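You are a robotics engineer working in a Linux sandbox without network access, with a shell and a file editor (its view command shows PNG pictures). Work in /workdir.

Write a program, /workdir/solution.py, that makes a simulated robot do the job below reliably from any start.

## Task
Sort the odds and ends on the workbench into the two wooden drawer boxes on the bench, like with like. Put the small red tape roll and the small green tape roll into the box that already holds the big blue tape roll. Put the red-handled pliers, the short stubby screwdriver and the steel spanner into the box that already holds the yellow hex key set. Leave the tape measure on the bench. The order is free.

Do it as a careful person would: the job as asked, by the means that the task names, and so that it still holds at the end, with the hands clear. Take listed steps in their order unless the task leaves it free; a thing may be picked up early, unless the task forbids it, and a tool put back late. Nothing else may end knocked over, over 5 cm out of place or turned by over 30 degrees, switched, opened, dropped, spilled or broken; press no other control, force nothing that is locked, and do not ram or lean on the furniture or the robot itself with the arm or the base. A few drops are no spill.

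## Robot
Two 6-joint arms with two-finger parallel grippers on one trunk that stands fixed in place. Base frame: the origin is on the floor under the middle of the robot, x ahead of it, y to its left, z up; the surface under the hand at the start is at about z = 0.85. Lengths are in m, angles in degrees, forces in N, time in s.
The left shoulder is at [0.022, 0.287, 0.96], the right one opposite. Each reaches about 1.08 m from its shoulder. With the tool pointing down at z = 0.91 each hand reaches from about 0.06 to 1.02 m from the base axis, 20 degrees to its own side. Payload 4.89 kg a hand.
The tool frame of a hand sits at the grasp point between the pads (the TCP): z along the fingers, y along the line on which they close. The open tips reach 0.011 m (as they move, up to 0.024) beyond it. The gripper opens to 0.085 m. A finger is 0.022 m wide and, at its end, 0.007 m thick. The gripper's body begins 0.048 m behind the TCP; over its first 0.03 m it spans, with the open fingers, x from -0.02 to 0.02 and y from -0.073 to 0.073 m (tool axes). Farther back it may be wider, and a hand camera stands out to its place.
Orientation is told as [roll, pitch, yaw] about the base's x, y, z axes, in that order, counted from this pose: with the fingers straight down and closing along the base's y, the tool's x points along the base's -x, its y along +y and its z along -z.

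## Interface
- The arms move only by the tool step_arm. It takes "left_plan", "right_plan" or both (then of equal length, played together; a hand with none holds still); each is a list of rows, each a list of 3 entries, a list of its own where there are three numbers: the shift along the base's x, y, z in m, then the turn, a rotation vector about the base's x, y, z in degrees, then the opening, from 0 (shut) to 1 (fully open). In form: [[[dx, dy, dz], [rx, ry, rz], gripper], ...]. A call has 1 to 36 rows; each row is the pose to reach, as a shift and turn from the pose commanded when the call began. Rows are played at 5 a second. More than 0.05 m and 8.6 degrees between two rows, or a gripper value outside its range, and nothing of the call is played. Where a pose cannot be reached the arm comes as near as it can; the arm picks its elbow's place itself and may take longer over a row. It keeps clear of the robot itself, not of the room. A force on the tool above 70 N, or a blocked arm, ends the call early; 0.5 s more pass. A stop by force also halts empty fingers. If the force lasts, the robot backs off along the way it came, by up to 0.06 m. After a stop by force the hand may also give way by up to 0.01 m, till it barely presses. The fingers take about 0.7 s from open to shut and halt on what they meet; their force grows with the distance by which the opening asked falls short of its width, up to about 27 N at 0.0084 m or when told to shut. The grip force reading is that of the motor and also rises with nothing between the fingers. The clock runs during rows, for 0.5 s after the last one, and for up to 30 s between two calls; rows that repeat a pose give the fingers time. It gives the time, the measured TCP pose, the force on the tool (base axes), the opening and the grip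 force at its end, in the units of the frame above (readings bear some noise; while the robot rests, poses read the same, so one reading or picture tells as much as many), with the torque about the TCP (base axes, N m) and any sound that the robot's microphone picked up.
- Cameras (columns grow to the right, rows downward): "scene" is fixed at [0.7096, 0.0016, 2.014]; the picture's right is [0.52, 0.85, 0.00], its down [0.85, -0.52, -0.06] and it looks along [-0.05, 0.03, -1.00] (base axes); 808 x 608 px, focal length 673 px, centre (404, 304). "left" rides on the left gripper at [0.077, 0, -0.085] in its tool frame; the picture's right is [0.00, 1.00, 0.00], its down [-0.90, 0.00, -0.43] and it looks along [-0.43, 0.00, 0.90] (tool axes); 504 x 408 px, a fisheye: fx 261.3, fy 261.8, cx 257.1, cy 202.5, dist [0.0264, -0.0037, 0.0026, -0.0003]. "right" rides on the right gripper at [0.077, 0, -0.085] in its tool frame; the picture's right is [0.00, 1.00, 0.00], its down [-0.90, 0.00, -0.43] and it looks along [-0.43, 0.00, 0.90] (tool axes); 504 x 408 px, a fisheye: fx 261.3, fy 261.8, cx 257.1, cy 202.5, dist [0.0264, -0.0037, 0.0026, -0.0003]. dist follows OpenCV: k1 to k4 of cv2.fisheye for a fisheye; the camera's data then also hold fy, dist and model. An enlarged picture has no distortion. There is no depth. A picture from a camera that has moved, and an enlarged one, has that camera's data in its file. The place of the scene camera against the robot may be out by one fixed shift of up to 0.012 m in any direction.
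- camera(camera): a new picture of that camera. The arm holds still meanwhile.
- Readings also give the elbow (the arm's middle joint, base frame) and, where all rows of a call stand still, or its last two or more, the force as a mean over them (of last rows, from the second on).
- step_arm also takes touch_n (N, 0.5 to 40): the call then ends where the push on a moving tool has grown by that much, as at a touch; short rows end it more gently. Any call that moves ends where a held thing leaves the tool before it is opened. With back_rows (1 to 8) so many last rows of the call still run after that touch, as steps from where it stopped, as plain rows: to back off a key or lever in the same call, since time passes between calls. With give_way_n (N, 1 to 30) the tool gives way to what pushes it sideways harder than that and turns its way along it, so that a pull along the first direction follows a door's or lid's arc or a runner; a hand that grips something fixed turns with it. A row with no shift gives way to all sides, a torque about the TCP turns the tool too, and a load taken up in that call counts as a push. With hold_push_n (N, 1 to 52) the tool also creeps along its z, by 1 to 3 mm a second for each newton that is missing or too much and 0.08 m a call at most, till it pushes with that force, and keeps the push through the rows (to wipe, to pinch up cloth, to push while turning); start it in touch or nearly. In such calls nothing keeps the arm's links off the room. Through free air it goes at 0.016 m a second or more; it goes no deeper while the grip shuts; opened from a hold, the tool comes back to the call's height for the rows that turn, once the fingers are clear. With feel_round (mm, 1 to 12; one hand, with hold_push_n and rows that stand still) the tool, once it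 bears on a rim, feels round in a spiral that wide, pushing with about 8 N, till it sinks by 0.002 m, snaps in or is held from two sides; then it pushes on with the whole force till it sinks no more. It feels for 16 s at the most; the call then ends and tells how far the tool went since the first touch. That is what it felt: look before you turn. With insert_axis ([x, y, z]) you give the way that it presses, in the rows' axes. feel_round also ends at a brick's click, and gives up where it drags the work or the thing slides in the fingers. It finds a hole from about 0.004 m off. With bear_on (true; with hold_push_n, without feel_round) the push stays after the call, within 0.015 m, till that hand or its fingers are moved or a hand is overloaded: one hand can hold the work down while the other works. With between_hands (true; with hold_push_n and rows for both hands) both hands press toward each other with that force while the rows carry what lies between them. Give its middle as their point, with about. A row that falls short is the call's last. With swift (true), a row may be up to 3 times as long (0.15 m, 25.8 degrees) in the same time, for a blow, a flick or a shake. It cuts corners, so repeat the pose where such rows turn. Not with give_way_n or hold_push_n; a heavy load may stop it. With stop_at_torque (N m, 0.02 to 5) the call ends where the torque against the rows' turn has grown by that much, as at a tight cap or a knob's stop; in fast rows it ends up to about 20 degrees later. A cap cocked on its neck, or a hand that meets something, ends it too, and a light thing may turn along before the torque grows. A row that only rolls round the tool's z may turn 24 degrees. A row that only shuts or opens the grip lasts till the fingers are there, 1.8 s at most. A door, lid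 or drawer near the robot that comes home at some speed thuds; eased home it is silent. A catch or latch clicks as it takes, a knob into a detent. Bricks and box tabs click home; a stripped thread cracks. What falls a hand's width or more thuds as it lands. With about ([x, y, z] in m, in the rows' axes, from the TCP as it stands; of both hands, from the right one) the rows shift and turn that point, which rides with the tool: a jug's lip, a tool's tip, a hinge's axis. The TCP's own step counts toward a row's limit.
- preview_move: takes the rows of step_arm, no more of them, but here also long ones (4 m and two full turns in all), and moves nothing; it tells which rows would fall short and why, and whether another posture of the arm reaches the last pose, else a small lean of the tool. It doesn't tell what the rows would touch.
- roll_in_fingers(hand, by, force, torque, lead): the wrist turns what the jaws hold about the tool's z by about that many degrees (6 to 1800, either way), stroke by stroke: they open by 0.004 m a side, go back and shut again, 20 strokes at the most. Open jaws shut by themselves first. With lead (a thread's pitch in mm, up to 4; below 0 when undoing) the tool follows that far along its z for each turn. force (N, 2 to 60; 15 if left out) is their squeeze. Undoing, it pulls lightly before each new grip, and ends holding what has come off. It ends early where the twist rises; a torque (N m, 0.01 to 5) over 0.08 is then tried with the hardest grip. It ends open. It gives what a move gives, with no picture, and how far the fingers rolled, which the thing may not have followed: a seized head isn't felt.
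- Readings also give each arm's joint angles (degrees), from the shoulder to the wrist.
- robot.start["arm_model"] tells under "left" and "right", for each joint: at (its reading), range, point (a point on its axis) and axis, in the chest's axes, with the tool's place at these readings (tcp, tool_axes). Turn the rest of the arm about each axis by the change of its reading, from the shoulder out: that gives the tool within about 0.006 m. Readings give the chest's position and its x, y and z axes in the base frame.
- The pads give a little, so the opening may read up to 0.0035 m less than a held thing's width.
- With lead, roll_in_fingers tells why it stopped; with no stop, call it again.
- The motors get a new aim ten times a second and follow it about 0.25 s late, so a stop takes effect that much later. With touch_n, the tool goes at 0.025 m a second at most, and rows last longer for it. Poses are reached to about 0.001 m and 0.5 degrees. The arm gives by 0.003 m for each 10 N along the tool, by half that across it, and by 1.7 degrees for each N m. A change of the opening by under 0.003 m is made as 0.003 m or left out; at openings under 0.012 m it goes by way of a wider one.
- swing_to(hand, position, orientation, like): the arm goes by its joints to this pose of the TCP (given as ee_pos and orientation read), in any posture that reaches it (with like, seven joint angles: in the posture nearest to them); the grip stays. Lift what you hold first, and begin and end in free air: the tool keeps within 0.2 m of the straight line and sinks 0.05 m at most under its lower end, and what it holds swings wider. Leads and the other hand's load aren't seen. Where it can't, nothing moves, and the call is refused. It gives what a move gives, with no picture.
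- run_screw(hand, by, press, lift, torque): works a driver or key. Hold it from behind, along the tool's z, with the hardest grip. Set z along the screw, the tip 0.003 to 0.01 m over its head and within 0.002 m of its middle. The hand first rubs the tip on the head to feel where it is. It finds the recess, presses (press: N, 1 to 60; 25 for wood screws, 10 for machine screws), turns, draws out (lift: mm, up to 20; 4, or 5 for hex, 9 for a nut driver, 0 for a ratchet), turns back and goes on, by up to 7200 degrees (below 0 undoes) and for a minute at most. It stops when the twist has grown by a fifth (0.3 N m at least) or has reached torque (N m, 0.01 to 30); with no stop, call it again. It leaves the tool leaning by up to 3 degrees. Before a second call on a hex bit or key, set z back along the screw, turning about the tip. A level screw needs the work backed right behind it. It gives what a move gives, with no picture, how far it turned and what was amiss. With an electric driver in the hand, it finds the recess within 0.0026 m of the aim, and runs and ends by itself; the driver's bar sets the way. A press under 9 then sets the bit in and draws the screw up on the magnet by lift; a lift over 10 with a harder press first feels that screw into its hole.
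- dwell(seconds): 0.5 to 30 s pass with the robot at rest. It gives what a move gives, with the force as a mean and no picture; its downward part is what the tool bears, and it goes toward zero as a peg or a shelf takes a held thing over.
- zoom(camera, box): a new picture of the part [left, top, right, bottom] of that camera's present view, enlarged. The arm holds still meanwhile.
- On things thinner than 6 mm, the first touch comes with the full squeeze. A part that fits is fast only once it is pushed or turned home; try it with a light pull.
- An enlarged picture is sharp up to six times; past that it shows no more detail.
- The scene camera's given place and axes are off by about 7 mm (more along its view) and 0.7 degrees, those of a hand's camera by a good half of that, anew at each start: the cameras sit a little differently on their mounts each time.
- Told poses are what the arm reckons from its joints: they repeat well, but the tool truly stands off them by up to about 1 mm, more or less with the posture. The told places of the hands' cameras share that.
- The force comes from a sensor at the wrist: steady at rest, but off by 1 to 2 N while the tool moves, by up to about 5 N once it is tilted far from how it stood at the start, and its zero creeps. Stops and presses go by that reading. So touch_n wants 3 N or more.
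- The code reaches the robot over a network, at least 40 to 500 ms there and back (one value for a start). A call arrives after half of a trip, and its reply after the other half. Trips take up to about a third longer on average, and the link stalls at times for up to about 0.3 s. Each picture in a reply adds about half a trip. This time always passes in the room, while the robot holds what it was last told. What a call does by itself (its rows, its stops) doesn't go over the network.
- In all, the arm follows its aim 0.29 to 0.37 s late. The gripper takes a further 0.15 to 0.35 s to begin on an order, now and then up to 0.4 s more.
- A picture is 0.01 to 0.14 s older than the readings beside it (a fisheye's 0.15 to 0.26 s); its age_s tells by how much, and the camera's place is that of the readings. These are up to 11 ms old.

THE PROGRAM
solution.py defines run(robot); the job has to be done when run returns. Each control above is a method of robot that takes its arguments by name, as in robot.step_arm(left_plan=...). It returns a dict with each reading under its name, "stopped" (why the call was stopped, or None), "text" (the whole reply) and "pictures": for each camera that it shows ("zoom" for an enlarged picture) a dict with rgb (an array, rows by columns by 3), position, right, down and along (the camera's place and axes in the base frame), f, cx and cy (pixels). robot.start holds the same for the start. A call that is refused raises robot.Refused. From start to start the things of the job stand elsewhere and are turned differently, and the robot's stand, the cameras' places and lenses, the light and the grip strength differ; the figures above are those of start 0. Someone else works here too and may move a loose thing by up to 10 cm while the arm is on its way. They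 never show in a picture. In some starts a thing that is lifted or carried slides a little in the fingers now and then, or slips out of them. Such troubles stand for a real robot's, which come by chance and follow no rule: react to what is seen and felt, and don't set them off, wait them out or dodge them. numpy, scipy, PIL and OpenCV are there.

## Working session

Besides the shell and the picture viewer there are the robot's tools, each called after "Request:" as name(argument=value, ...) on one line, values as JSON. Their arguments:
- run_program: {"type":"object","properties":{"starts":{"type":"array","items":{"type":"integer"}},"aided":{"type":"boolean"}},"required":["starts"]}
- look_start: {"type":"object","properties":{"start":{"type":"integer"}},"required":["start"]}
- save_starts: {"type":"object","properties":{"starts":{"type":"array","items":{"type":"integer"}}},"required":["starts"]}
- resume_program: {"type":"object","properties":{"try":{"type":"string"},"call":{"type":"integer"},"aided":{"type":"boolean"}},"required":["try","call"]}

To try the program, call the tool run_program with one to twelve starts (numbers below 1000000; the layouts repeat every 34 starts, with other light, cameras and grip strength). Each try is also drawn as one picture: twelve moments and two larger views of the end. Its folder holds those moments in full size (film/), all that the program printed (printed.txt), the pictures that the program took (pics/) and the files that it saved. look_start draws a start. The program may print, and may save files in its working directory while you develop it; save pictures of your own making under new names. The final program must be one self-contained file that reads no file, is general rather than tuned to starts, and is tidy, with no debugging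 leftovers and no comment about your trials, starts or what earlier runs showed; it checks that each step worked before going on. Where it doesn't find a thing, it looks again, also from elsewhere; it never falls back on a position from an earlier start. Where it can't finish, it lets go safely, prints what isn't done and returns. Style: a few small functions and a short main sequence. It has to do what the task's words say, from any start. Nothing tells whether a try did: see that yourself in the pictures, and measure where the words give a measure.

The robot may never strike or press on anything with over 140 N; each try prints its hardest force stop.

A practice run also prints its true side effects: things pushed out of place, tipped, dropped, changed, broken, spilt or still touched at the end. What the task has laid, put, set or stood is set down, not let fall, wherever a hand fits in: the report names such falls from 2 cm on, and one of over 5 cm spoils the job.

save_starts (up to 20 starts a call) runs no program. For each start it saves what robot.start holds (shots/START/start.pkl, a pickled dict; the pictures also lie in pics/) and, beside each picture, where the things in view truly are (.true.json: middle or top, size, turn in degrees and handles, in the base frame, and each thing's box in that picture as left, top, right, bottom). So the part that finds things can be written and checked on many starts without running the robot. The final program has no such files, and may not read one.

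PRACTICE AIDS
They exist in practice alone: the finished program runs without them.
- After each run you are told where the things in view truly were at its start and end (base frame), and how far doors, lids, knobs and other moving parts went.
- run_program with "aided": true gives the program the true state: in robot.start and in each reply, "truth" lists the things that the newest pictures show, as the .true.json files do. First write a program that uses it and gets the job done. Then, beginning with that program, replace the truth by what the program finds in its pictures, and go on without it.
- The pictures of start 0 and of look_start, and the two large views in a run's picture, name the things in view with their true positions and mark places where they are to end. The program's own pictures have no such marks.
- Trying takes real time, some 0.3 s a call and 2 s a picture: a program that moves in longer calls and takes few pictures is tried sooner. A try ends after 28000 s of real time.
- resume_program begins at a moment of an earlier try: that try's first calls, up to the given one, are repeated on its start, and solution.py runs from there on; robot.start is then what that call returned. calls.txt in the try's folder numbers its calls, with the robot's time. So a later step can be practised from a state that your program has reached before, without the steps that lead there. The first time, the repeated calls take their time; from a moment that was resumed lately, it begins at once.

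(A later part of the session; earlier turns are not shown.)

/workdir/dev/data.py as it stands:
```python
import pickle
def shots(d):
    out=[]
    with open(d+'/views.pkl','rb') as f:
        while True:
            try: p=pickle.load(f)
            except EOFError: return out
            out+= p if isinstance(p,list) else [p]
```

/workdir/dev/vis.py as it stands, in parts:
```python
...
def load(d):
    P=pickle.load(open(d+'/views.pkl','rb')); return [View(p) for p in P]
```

```bash
cd /workdir/dev && cat looks.py && cat pt.py && cat t.py && cat t2.py && cat layouts.py
```

```text
def circle(x, y, radius):
    return spin([radius, 0], np.arange(0, 361, 15)) + (x, y)


def mirrored(*lines):
    return [np.array(line) * (1, side) for line in lines for side in (1, -1)]


def roll_look(height, colour, outer, inner):
    return Look(height, 0, [[circle(0, 0, outer), circle(0, 0, inner)]], colour, [circle(0, 0, (outer + inner) / 2)])


def box_look(length, width):
    rims = (length / 2, width / 2), (length / 2 - 8.5, width / 2 - 14.5)
    return Look(80, 15, [mirrored(*[[(-x, y), (x, y)] for x, y in rims]), [[(x * end, -y), (x * end, y)] for x, y in rims for end in (1, -1)]])


def pliers_look(spread):
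    outside = [(-85, 23), (-80, 27), (-45, 27.5), (-20, 25.5), (0, 23), (10, 22.5), (16, 18), (34, 11)]
    inside = [(-85, 23), (-85, 17), (-80, 14), (-45, 14.5), (-20, 12.5), (0, 9), (10, 6.5), (16, 9), (33, 3)]
    jaw, handle = [(45, -12), (70, -12), (87, -5.5)], [(-80, 20.5), (-50, 21), (-20, 19.5), (0, 16.5), (8, 15)]
    lines = [spin(np.subtract(line, (42, 0)), -spread / 2) + (42, 0) for line in (outside, inside, jaw, handle)]
    return Look(10, 180, [[np.array(line) * (1, side) for line in lines[:3]] for side in (1, -1)], (175, 65, 65), mirrored(lines[3]))


Look = namedtuple("Look", "height turns parts colour fill", defaults=[None, []])
LOOKS = {
    "blue tape": roll_look(25, (54, 88, 162), 56, 41),
    "hex keys": Look(28, 90, [mirrored([(-52, 13), (52, 13), (52, 18), (-52, 18), (-52, 13)])],
                     (205, 180, 85), mirrored([(-50, 15.5), (50, 15.5)])),
    "tape box": box_look(324, 218), "tool box": box_look(324, 204),
    "tape measure": Look(60, 180, [mirrored([(-20, 16), (20, 16)]), [circle(22.5, 0, 8.5)]],
                         (68, 68, 68), mirrored([(-22, 9), (10, 9), (10, 3), (-22, 3)])),
    "red tape": roll_look(19, (180, 60, 60), 31, 19.5), "green tape": roll_look(19, (62, 126, 70), 31, 19.5),
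    "pliers": pliers_look(0),
    "screwdriver": Look(16, 180, [mirrored([(-50, 0), (-49, 10), (-42, 17), (-22, 17), (-6, 12.5), (1, 13), (4, 10), (4, 3)]),
                                  mirrored([(6, 2.7), (44, 2.7), (47, 0)])],
                        (54, 54, 54), mirrored([(-44, 4), (-40, 11), (-22, 11), (-2, 7)], [(-40, 3), (-2, 2)])),
    "spanner": Look(4, 180, [mirrored([(-66, 5.5), (0, 6.2), (40, 7.5), (60, 10)]),
                             [circle(-76.5, 0, 10.3), circle(-76.5, 0, 6.8), circle(73.5, 0, 14.5)[2:10], circle(73.5, 0, 14.5)[15:23],
                              circle(74.5, 0, 6.5)[6:19]]])}
SHELF_EDGE = Look(39, 6, [[[(0, -200), (0, 200)]]], (205, 160, 105), [[(8, -200), (8, 200)]])
CABINET_FRONT = Look(0, 0, [[[(y + side, 65), (y + side, 150)] for y in (350, 110, -98) for side in (10, -10)]
                            + [[(-300, 39), (340, 39), (340, 0), (360, 0), (360, 65)]]])


def trace(lines):
    """Points (as complex numbers, in m) a millimetre apart along the lines, and the lines' directions there."""
    ends = [(complex(*a), complex(*b)) for line in lines for a, b in zip(line, line[1:])]
    steps = [(a + (b - a) * share, (b - a) / abs(b - a)) for a, b in ends for share in np.arange(0, 1, 1 / abs(b - a))]
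    points, directions = np.array(steps, complex).reshape(-1, 2).T
    return points / 1000, directions


def slopes(views, plane, grid, solids):
    """For each view: the part of the map that it covers, where it sees, its log colours and their gradients."""
    for view in views:
        rgb, seen = view.flatten(plane, *grid, solids)
        left, top, width, height = cv2.boundingRect(seen)
        if width:
            part = np.s_[top:top + height, left:left + width]
            logs, seen = np.log(rgb[part] + np.float32(15)), seen[part][..., None]
            yield part, seen, logs, cv2.Sobel(logs, -1, 1, 0) * seen, cv2.Sobel(logs, -1, 0, 1) * seen


def relief(views, grid, solids):
    """A map of where the views disagree about the bench: 0 for mere paint, 1 for a thing that lies on it."""
    total = np.zeros((*grid[1][::-1], 4), "f4")
    for part, seen, _, dx, dy in slopes(views, level(BENCH), grid, solids):
        dx, dy = dx.mean(2), dy.mean(2)
        total[part] += np.dstack([dx, dy, dx ** 2 + dy ** 2, seen])
    dx, dy, power, count = total.transpose(2, 0, 1)
    scatter, power = (power - (dx ** 2 + dy ** 2) / count.clip(1)) / (count - 1).clip(1), power / count.clip(1)
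    share = cv2.GaussianBlur(scatter, (0, 0), KS) / (cv2.GaussianBlur(power, (0, 0), KS) + KR)
    return ((share - R0) / R1).clip(R2, 1)[..., None]


def evidence(views, colour, plane, grid, solids):
    """Maps of the plane, averaged over the views: edges by their doubled angle, and likeness to the colour."""
    total = np.zeros((*grid[1][::-1], 4), "f4")
    for part, seen, logs, dx, dy in slopes(views, plane, grid, solids):
        xx, yy, xy = (cv2.transform(product, np.ones((1, 3))) for product in (dx * dx, dy * dy, dx * dy))
        off = cv2.transform(logs - np.log(np.add(colour or 0, 15), dtype="f4"), np.array([[3, -3, 0], [0, 3, -3], [KL, KL, KL]]))
        tint = np.exp(-cv2.transform(off * off, np.ones((1, 3)))) * seen[..., 0]
        total[part] += np.dstack([(xx - yy) / (xx + yy + KE), 2 * xy / (xx + yy + KE), tint, seen])
    return total[..., :3] / total[..., 3:].clip(1)


def mean_along(maps, cells, weights, half):
    """For each shift of the cells over the maps, the weighted mean of the maps at these cells."""
    kernel = np.zeros((2 * half[1] + 1, 2 * half[0] + 1, weights.shape[1]), "f4")
    np.add.at(kernel, (cells.imag.round().astype(int) + half[1], cells.real.round().astype(int) + half[0]), weights / len(cells))
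    return cv2.matchTemplate(maps, kernel, cv2.TM_CCORR).clip(0)


def match(views, look, plane, guess, reach, step, solids=(), raised=False):
    """The best x, y and yaw of the look on the plane within reach of the guess, and its score."""
    parts, (fill, _) = [trace(lines) for lines in look.parts], trace(look.fill)
    points = np.concatenate([fill] + [outline for outline, _ in parts]) / step
    yaws = guess[2] + np.linspace(-reach[2], reach[2], 2 * int(np.ceil(reach[2] * abs(points).max() / 90)) + 1)
    spins = np.exp(1j * np.radians(yaws))
    swept = np.outer(spins, points)
    half, room = np.array([abs(swept.real).max(), abs(swept.imag).max()], int) + 2, np.ceil(np.divide(reach[:2], step)).astype(int)
    grid = guess[:2] - (room + half) * step, 4 * (room + half) + 1, step / 2
    maps = cv2.pyrDown(evidence(views, look.colour, plane, grid, solids) * (relief(views, grid, solids) if raised else 1))
    found = []
    for yaw, spun in zip(yaws, spins):
        scores = [mean_along(maps[..., :2], outline * spun / step, (-(heading * spun) ** 2)[:, None].view(float), half) for outline, heading in parts]
        if look.colour:
            scores.append(mean_along(maps[..., 2], fill * spun / step, np.ones((len(fill), 1)), half))
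        if DEBUG is not None: DEBUG.append((yaw, np.prod(scores, 0) ** (1 / len(scores)), guess[:2] - room * step, step))
        _, score, _, cell = cv2.minMaxLoc(np.prod(scores, 0))
        found.append((*(guess[:2] + (cell - room) * step), wrap(yaw), score ** (1 / len(scores))))
    return np.array(max(found, key=lambda option: option[3]))


def outline_boxes(world):
    """The eight corners of each block of the things, grown a little."""
    signs = np.array(list(itertools.product((-1, 1), repeat=3)))
    return [np.c_[spin(signs[:, :2] * (np.array([length, width]) + 0.8 * rounding + 0.003), yaw) + (x, y),
                  np.where(signs[:, 2] > 0, min(top, 1.1), BENCH)]
            for x, y, yaw, length, width, rounding, top, bottom, _ in blocks(world, None)[:-1] if bottom < BENCH]


def find_cabinet(views):
    x, y, yaw, _ = match(views, SHELF_EDGE, level(BENCH + SHELF_EDGE.height / 1000), np.array([0.9, -0.45, 0]), (0.15, 0, 6), 0.001)
    front = np.array([[*spin([0, 1], yaw), 0, 0], [0, 0, 1, 0], [x, y, BENCH, 1]]).T
    along, _, _, score = match(views, CABINET_FRONT, front, np.zeros(3), (0.3, 0.002, 0), 0.002)
    return np.r_[spin([0.167, along], yaw) + (x, y), BENCH, yaw], _, score
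KE, KL, KS, KR, R0, R1, R2, DEBUG = 0.5, 0.35, 2, 0.05, 0.05, 0.25, 0.0, None
import sys,time,types; sys.path.insert(0,'/workdir/dev')
from data import shots
from tile import tile
WORKPLACE=(0.73,-0.11,0); WORKPLACE_REACH=(0.35,0.61,180)
for f in ('motion','sight','looks'): exec(open(f'/workdir/dev/{f}.py').read())
np.set_printoptions(precision=3,suppress=True,linewidth=220)
import os,pickle
class A:
    def __init__(s): s.mount=np.zeros(6)
def loadrun(d,recal=False):
    P=shots('/workdir/runs/'+d); arms={'left':A(),'right':A()}; V=[]
    for p in P:
        v=View(arms[p['hand']],p); v.tag=p.get('tag','survey'); v.truth=p.get('truth'); v.p={k:x for k,x in p.items() if k!='rgb'}; V.append(v)
    n=next((i for i,v in enumerate(V) if v.tag!='survey'),len(V)); f='/workdir/runs/'+d+'/mount.npy'
    if os.path.exists(f) and not recal: arms['left'].mount,arms['right'].mount=np.load(f)
    else: calibrate(list(arms.values()),V[:n]); np.save(f,[arms['left'].mount,arms['right'].mount])
    return V,arms
from layouts import layout
def truth_world(V,s):
    W=layout(s)
    # tell the tapes apart by colour
    a=W['red tape']; r=[match(V,LOOKS[n],level(.869),np.r_[a[:2],0],(.005,.005,0),.002)[3] for n in ('red tape','green tape')]
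    if r[1]>r[0]: W['red tape'],W['green tape']=W['green tape'],W['red tape']
    return W
def margins(V,name,w,step,look=None,solids=(),raised=False):
    global DEBUG
    look=look or LOOKS[name]; DEBUG=[]
    b=match(V,look,level(w[2]+look.height/1000),np.array(WORKPLACE,float),(*WORKPLACE_REACH[:2],look.turns),step,solids,raised)
    D,DEBUG=DEBUG,None; true=flip=other=-1; where=None
    for yaw,S,c,st in D:
        yy,xx=np.indices(S.shape); d=np.hypot(xx*st+c[0]-w[0],yy*st+c[1]-w[1]); dy=abs(wrap(yaw-w[3],180 if name=='hex keys' else 360)) if look.turns else 0
        if dy<12: true=max(true,S[d<.008].max())
        if dy>30: flip=max(flip,S[d<.06].max())
        o=np.where(d>.06,S,-1)
        if o.max()>other: other=o.max(); k=np.unravel_index(o.argmax(),o.shape); where=np.array([k[1]*st+c[0],k[0]*st+c[1],yaw])
    return true,flip,other,where
from layouts import world_from
def surveys(V):
    out=[]; cur=[]
    for v in V+[None]:
        if v is not None and v.tag=='survey': cur.append(v)
        elif cur: out.append(cur); cur=[]
    return out
def truth_of(U,s):
    T={}
    for v in U:
        for t in v.truth:
            if t['foot_top_z'][0]<0.9: T[(t['name'],tuple(np.round(t['centre'],2)))]=t
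    W=world_from(T.values())
    for n in JOBS:
        if n in W: W[n][2]=FLOOR if any((abs(W[n][:2]-W[b][:2])<(.16,.1)).all() for b in ('tape box','tool box')) else BENCH
    a=W['red tape']; r=[match(U,LOOKS[n],level(a[2]+.019),np.r_[a[:2],0],(.005,.005,0),.002)[3] for n in ('red tape','green tape')]
    if r[1]>r[0]: W['red tape'],W['green tape']=W['green tape'],W['red tape']
    return W
exec(open('/workdir/dev/pt.py').read())
cv2.setNumThreads(1)
for s in map(int,sys.argv[1:]):
    V,arms=loadrun(f'008_start{s}'); S=surveys(V); L=layout(s)
    for k,U in ((0,S[0]),(1,S[-1])):
        W=truth_of(U,s); K={n:L[n] for n in L if n not in JOBS and n!='tape measure'}
        for name in list(LOOKS)[4:]:
            look=LOOKS[name]; w=W[name]; so=outline_boxes(K); K[name]=w
            if name in('red tape','green tape') or (k and name=='tape measure'): continue
            m=margins(U,name,np.r_[w[:2],BENCH,w[3]],.003,solids=so,raised=True)
            f=match(U,look,level(w[2]+look.height/1000),w[[0,1,3]],(.008,.008,min(look.turns,6)),.001,so)
            print(f'{name[:6]}{k}',s,f'true {m[0]:.2f} flip {m[1]:.2f} other {m[2]:.2f}',f'fine {f[3]:.2f} err',((f[:2]-w[:2])*1000).round(1),wrap(f[2]-w[3]).round(1),m[3] if m[2]>.6*m[0] else '')
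exec(open('/workdir/dev/pt.py').read())
p0=shots('/workdir/runs/008_start0')[0]
R0_=turn(p0['pose']).as_matrix(); loc=R0_.T@(np.array(p0['position'])-p0['pose'][:3]); ax=R0_.T@np.array([p0['right'],p0['down'],p0['along']]).T
def fake(pose):
    R=turn(pose).as_matrix(); a=R@ax; p=dict(p0,position=np.array(pose[:3])+R@loc,right=a[:,0],down=a[:,1],along=a[:,2]); return View(A(),p)
NEW={"right": [(.53, -.58, 1.1, 0, 0, 0), (.53, -.43, 1.1, 0, 0, 0), (.53, -.28, 1.1, 0, 0, 0), (.53, -.13, 1.1, 0, 0, 0),
              (.68, -.07, 1.1, 0, -16, 0), (.68, -.22, 1.1, 0, -16, 0), (.68, -.24, 1.1, 0, 0, -65),
              (.68, -.37, 1.1, 0, -16, 0), (.68, -.44, 1.1, 0, 0, 65), (.68, -.52, 1.1, 0, -16, 0)],
    "left": [(.52, .28, 1.15, 0, 0, 0), (.66, .28, 1.2, 0, -10, 0), (.66, .14, 1.2, 0, -10, 0), (.66, 0, 1.2, 0, -10, 0),
             (.68, -.12, 1.1, 0, -16, 0), (.64, -.03, 1.1, 0, 0, -65), (.53, 0, 1.1, 0, 0, 0), (.53, .15, 1.1, 0, 0, 0)]}
ims=[]
for s in (1,0,9):
    W=layout(s); K={n:W[n] for n in W if n not in JOBS}; so=outline_boxes(K); corner=np.array([.38,-.72])
    n=sum(fake(p).flatten(level(.85),corner,(467,800),.0015,so)[1] for side in NEW for p in NEW[side])
    im=np.array([(0,0,0),(0,0,200),(0,160,230),(0,200,120),(0,150,0)],'u1')[n.clip(0,4)]
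    for i in range(20):
        Wi=layout(i)
        for nme in JOBS:
            if nme in Wi and abs(Wi['tape box'][0]-W['tape box'][0])<.01:
                q=Wi[nme][:2]-Wi['tape box'][:2]+W['tape box'][:2]; d=spin([.085 if nme in('spanner','pliers') else .03,0],Wi[nme][3])
                cv2.line(im,tuple(((q-d-corner)/.0015).astype(int)),tuple(((q+d-corner)/.0015).astype(int)),(255,255,255),2)
    ims.append(im)
    for side in NEW:
        P=np.array([PARK[side]]+NEW[side]+[PARK[side]],float); path=np.concatenate([np.linspace(a,b,10) for a,b in zip(P,P[1:])])
        g,sl=gaps(side,path,hand_balls(OPEN),blocks(W,None)); print(s,side,g.min().round(3),sl.min().round(3))
tile(ims,3,'/workdir/dev/a.png')
import json,numpy as np
def world_from(things):
    W={}; tapes=[]
    for t in things:
        c=t['centre']; n=t['name']; z=0.85 if t['foot_top_z'][0]<0.853 else 0.856
        if n=='insulating tape': tapes.append([c[0],c[1],z,0])
        elif n=='drawer box': W['tape box' if t['size'][0]>0.21 else 'tool box']=np.array([c[0],c[1],0.85,t['yaw']+90])
        elif n=='pliers':
            a=np.radians(t['yaw']); W[n]=np.array([c[0]-0.0075*np.sin(a),c[1]+0.0075*np.cos(a),z,t['yaw']])
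        elif n in('spanner','tape measure'): W[n]=np.array([c[0],c[1],z,t['yaw']])
        elif n=='stubby screwdriver': W['screwdriver']=np.array([c[0],c[1],z,t['yaw']])
    b=W['tape box']
    W['blue tape']=np.array([b[0]+0.08,b[1],0.856,0]); W['hex keys']=np.array([b[0]+0.102,b[1]-0.216,0.856,-90]); W['cabinet']=np.array([b[0]+0.264,b[1]-0.84,0.85,0])
    for n,t in zip(('red tape','green tape'),tapes): W[n]=np.array(t)
    return W
def layout(i):
    T={}
    for c in ['scene','left','right']:
        for t in json.load(open(f'/workdir/shots/{i%34}/pics/000_{c}.true.json'))['things']: T[(t['name'],tuple(t['centre']))]=t
    return world_from(T.values())
```

```bash
cd /workdir/dev && sed -i 's/corner=np.array(\[.38,-.72\])/c0=np.array([.38,-.72])/; s/level(.85),corner,/level(.85),c0,/; s/q-d-corner/q-d-c0/; s/q+d-corner/q+d-c0/' t2.py && rm -f a.png && python t2.py && ls -la a.png
```

```text
1 right 0.079 0.086
1 left 0.008 0.061
0 right 0.132 0.086
0 left 0.087 0.061
9 right 0.157 0.086
9 left 0.048 0.061
-rw-r--r-- 1 agent agent 73945 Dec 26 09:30 a.png
```

View /workdir/dev/a.png

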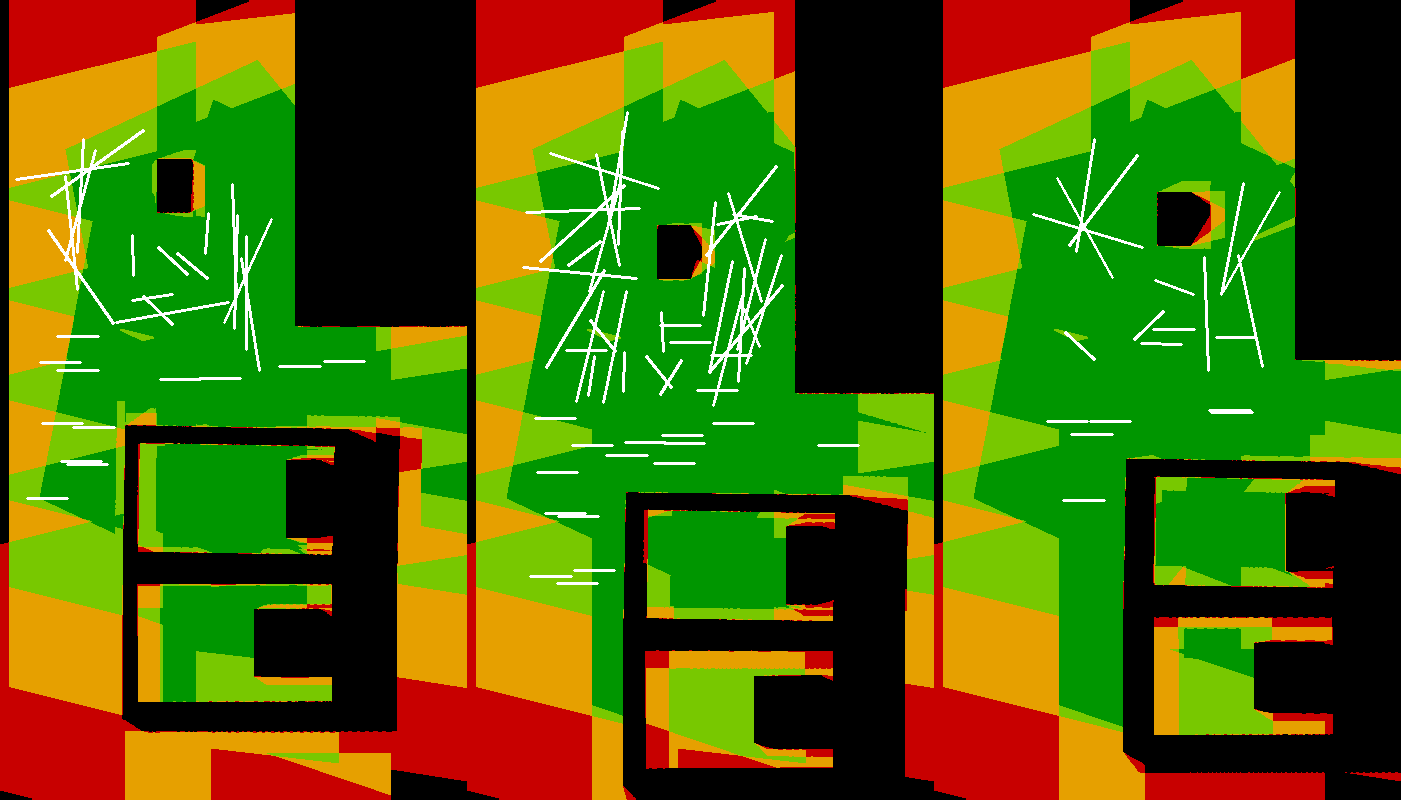

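```bash
cd /workdir/dev && cat simplan.py simplan2.py data.py tile.py; grep -n -A3 -B1 "left the tool" ../runs/008_start*/log.txt | cut -c1-260 | head -40; python - <<'E'
import pickle
p=pickle.load(open('/workdir/runs/008_start0/views.pkl','rb')); print(p['rgb'].shape,p['f'])
E
python --version
```

```text
import sys,time; sys.path.insert(0,'dev'); from motion import *; from layouts import layout
np.set_printoptions(precision=3,suppress=True,linewidth=200)
for i in map(int,sys.argv[1:]):
    W=layout(i); print('---',i,W['tool box'][:2])
    for name in JOBS:
        for k in range(3):
            t=time.time(); p=plan(W,name)
            if not p: print(name,'NO PLAN'); break
            side,g,inb=p; pl,c2=plan_place(side,W,name,g,inb)
            balls=np.r_[load_balls(W,name,g),hand_balls(JOBS[name].width)]
            c3,st=route(side,W,name,hover(g),hover(pl),balls)
            ob=blocks(W,name); g1=gaps(side,approach(g[None])[0],hand_balls(pick_width(name)),ob)[0].min(0); g2=gaps(side,approach(pl[None])[0],np.r_[load_balls(W,name,g),hand_balls(JOBS[name].width+.009)],ob)[0].min(0); h=ob[:,-1]>0
            W[name]=landing(W,name,g,pl,FLOOR if inb else BENCH)
            print(f'{name[:8]:8} {side[0]} {"box" if inb else "RELAY"} {g[3:].round().astype(int)} gap {g1[h].min()*1e3:.0f}/{g1[~h].min()*1e3:.0f} place {c2:.1f} {pl[3:].round().astype(int)} {((W[name]-W[JOBS[name].box])[:2]*1e3).round().astype(int)} gap {g2[h].min()*1e3:.0f}/{g2[~h].min()*1e3:.0f} route {c3:.1f} {time.time()-t:.0f}s')
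            if inb: break
import sys,time; sys.path.insert(0,'dev'); from motion import *; from layouts import layout
np.set_printoptions(precision=3,suppress=True,linewidth=200)
for i in map(int,sys.argv[1:]):
    W=layout(i); print('---',i,W['tool box'][:2])
    for name in list(JOBS)[2:]:
        for k in range(3):
            t=time.time(); p=plan(W,name)
            if not p: print(name,'NO PLAN'); break
            side,g,inb=p; pl,c2=plan_place(side,W,name,g,inb)
            balls=np.r_[load_balls(W,name,g),hand_balls(JOBS[name].width)]
            c3,st=route(side,W,name,hover(g),hover(pl),balls)
            ob=blocks(W,name); g1=gaps(side,approach(g[None])[0],hand_balls(pick_width(name)),ob)[0].min(0); g2=gaps(side,approach(pl[None])[0],np.r_[load_balls(W,name,g),hand_balls(JOBS[name].width+.009)],ob)[0].min(0); h=ob[:,-1]>0
            W[name]=landing(W,name,g,pl,FLOOR if inb else BENCH)
            print(f'{name[:8]:8} {side[0]} {"box" if inb else "RELAY"} {g[3:].round().astype(int)} gap {g1[h].min()*1e3:.0f}/{g1[~h].min()*1e3:.0f} place {c2:.1f} {pl[3:].round().astype(int)} {((W[name]-W[JOBS[name].box])[:2]*1e3).round().astype(int)} gap {g2[h].min()*1e3:.0f}/{g2[~h].min()*1e3:.0f} route {c3:.1f} {time.time()-t:.0f}s')
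            if inb: break
import pickle
def shots(d):
    out=[]
    with open(d+'/views.pkl','rb') as f:
        while True:
            try: p=pickle.load(f)
            except EOFError: return out
            out+= p if isinstance(p,list) else [p]
import sys,cv2,numpy as np
def tile(ims,n,out,labels=None):
    h=max(i.shape[0] for i in ims); w=max(i.shape[1] for i in ims)
    rows=(len(ims)+n-1)//n; M=np.zeros((h*rows,w*n,3),np.uint8)
    for k,im in enumerate(ims):
        if im.ndim==2: im=cv2.cvtColor(im,cv2.COLOR_GRAY2BGR)
        im=np.ascontiguousarray(im).copy()
        if labels: cv2.putText(im,str(labels[k]),(4,16),0,0.5,(0,255,255),1)
        M[k//n*h:k//n*h+im.shape[0],k%n*w:k%n*w+im.shape[1]]=im
    cv2.imwrite(out,M)
if __name__=='__main__':
    tile([cv2.imread(f) for f in sys.argv[3:]],int(sys.argv[2]),sys.argv[1],[f.split('/')[-1] for f in sys.argv[3:]])
../runs/008_start1/log.txt-118-truth lifted [([0.508, -0.309, 0.98], 56.0, 1, [0.971, 0.989])] expected [ 0.5014 -0.3044  0.     55.    ] dz 0.12249999999999994
../runs/008_start1/log.txt:119:  #127 t=305.8 l n=23 at [0.5837, -0.1719, 0.9949] [-2.2, 1.8, -38.7] w 0.0 F [-0.9, -0.1, 0.6] M [0.01, -0.12, 0.01] ['stopped in row 15 (left hand): the held thing left the tool; the commanded pose is now the measured one']
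../runs/008_start1/log.txt:120:SETBACK stopped in row 15 (left hand): the held thing left the tool; the commanded pose is now the measured one
../runs/008_start1/log.txt-121-  #128 t=308.1 l n=3 at [0.5838, -0.1718, 0.995] [-2.1, 1.8, -38.7] w 0.0707 F [-0.8, -0.2, 0.5] M [0.03, -0.1, 0.01] 
../runs/008_start1/log.txt-122-  #129 t=310.0 l n=3 at [0.5837, -0.1718, 0.995] [-2.1, 1.8, -38.7] w 0.0848 F [-0.7, -0.2, 0.8] M [0.02, -0.07, 0.01] 
../runs/008_start1/log.txt-123-truth placed [([0.554, -0.198, 0.858], -30.0, 1, [0.848, 0.867])] [ 0.5019 -0.3047  0.85   55.    ]
../runs/008_start1/log.txt-124-MOVED pliers [ 0.5019 -0.3047  0.85   55.    ] [  0.5578  -0.1915   0.85   -30.    ] 1 [0.848, 0.867]
../runs/008_start1/log.txt:125:setback stopped in row 15 (left hand): the held thing left the tool; the commanded pose is now the measured one
../runs/008_start1/log.txt-126-  #131 t=315.3 l n=20 at [0.3998, 0.3594, 1.2495] [0.2, -0.1, 0.0] w 0.0848 F [-0.2, -0.3, 0.9] M [0.05, 0.01, 0.02] 
../runs/008_start1/log.txt-127-  #132 t=317.6 r n=7 at [0.5407, -0.4998, 1.0998] [-0.1, 0.1, 0.3] w 0.0851 F [-0.3, 0.6, -0.3] M [-0.07, -0.01, 0.01] 
../runs/008_start1/log.txt-128-  #134 t=320.2 r n=7 at [0.54, -0.2997, 1.1001] [-0.1, 0.1, -0.2] w 0.0851 F [0.3, 0.3, -0.1] M [-0.05, 0.07, 0.0] 
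--
../runs/008_start12/log.txt-116-truth lifted [([0.557, -0.38, 0.98], 138.0, 1, [0.971, 0.989])] expected [  0.5529  -0.3849   0.     138.    ] dz 0.12249999999999994
../runs/008_start12/log.txt:117:  #127 t=301.9 r n=23 at [0.6872, -0.0736, 0.9951] [3.0, -1.6, -13.4] w 0.0 F [0.5, -0.5, -0.1] M [0.05, 0.04, 0.0] ['stopped in row 13 (right hand): the held thing left the tool; the commanded pose is now the measured one']
../runs/008_start12/log.txt:118:SETBACK stopped in row 13 (right hand): the held thing left the tool; the commanded pose is now the measured one
../runs/008_start12/log.txt-119-  #128 t=304.1 r n=3 at [0.6871, -0.0737, 0.9948] [3.1, -1.6, -13.4] w 0.071 F [0.4, -0.6, 0.3] M [0.07, 0.04, 0.0] 
../runs/008_start12/log.txt-120-  #129 t=306.1 r n=3 at [0.6871, -0.0737, 0.9949] [3.1, -1.6, -13.4] w 0.0851 F [0.1, -0.8, 0.0] M [0.08, 0.0, -0.01] 
../runs/008_start12/log.txt-121-truth placed [([0.664, -0.154, 0.858], 157.0, 1, [0.848, 0.867])] [  0.553   -0.3846   0.85   138.    ]
../runs/008_start12/log.txt-122-MOVED pliers [  0.553   -0.3846   0.85   138.    ] [  0.6611  -0.1609   0.85   157.    ] 1 [0.848, 0.867]
../runs/008_start12/log.txt:123:setback stopped in row 13 (right hand): the held thing left the tool; the commanded pose is now the measured one
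../runs/008_start12/log.txt-124-  #131 t=311.1 r n=19 at [0.3996, -0.5201, 1.1998] [0.0, -0.1, 0.0] w 0.0851 F [0.5, 0.0, 0.1] M [-0.02, 0.06, -0.01] 
../runs/008_start12/log.txt-125-  #132 t=313.4 r n=7 at [0.5405, -0.5001, 1.1001] [-0.2, 0.1, -0.1] w 0.0851 F [-0.5, -1.0, 0.1] M [0.11, -0.06, -0.02] 
../runs/008_start12/log.txt-126-  #134 t=316.1 r n=8 at [0.5397, -0.2998, 1.0996] [-0.2, 0.0, 0.0] w 0.0851 F [0.4, -0.1, -0.1] M [-0.01, 0.05, -0.02] 
--
../runs/008_start5/log.txt-49-place [  0.7759   0.3221   0.8819   0.7335  30.8485 -81.7039] 0.22411190507341605
../runs/008_start5/log.txt:50:  #64 t=135.6 l n=12 at [0.5792, -0.0043, 0.9234] [0.2, 34.2, -126.3] w 0.0416 F [-0.2, 1.2, 3.1] M [-0.3, 0.12, -0.02] ['stopped in row 5 (left hand): the held thing left the tool; the commanded pose is now the measured one']
../runs/008_start5/log.txt:51:SETBACK stopped in row 5 (left hand): the held thing left the tool; the commanded pose is now the measured one
../runs/008_start5/log.txt-52-  #65 t=138.0 l n=3 at [0.5791, -0.0044, 0.9237] [0.3, 34.3, -126.1] w 0.0828 F [0.0, 0.8, 3.1] M [-0.25, 0.15, 0.0] 
../runs/008_start5/log.txt-53-  #66 t=140.3 l n=8 at [0.5501, -0.0437, 0.9944] [0.3, 34.3, -126.1] w 0.0828 F [-0.2, 0.9, 2.7] M [-0.25, 0.13, 0.0] 
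../runs/008_start5/log.txt-54-  #67 t=141.7 l n=3 at [0.5502, -0.0436, 0.9944] [0.3, 34.3, -126.1] w 0.0828 F [-0.1, 0.8, 2.7] M [-0.24, 0.14, 0.01] 
--
../runs/008_start5/log.txt-56-MOVED green tape [ 0.605  0.031  0.85  33.   ] [ 0.594  0.02   0.85  35.   ] 0 [0.85, 0.869]
../runs/008_start5/log.txt:57:setback stopped in row 5 (left hand): the held thing left the tool; the commanded pose is now the measured one
../runs/008_start5/log.txt-58-  #69 t=147.3 l n=23 at [0.4064, 0.3417, 1.2385] [-0.1, 1.5, -5.8] w 0.0851 F [0.0, 0.0, -0.2] M [0.0, 0.02, 0.01] 
../runs/008_start5/log.txt-59-  #70 t=148.9 l n=4 at [0.4001, 0.3602, 1.2502] [0.3, -0.1, 0.0] w 0.0851 F [0.0, -0.1, -0.2] M [0.0, 0.02, 0.0] 
../runs/008_start5/log.txt-60-  #71 t=151.0 r n=7 at [0.5402, -0.4998, 1.1] [-0.1, 0.0, -0.1] w 0.0851 F [-0.9, 0.3, 0.4] M [-0.06, -0.13, -0.01] 
--
../runs/008_start9/log.txt-46-  #61 t=132.1 l n=3 at [0.8167, -0.1093, 0.8726] [0.0, 34.2, -144.0] w 0.0825 F [0.2, -0.8, 0.2] M [0.09, 0.03, 0.08] 
../runs/008_start9/log.txt:47:  #62 t=134.2 l n=3 at [0.816, -0.1099, 0.8749] [0.0, 34.2, -143.9] w 0.0 F [-0.8, -1.1, 0.9] M [0.15, -0.1, 0.04] ['stopped in row 1 (left hand): the held thing left the tool; the commanded pose is now the measured one']
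../runs/008_start9/log.txt-48-truth gripped [([0.784, 0.255, 0.865], 12.0, 0, [0.856, 0.875]), ([0.901, -0.081, 0.859], 146.0, 0, [0.85, 0.869])] width 0.0
(504, 504, 3) 431.8
Python 3.13.15
```

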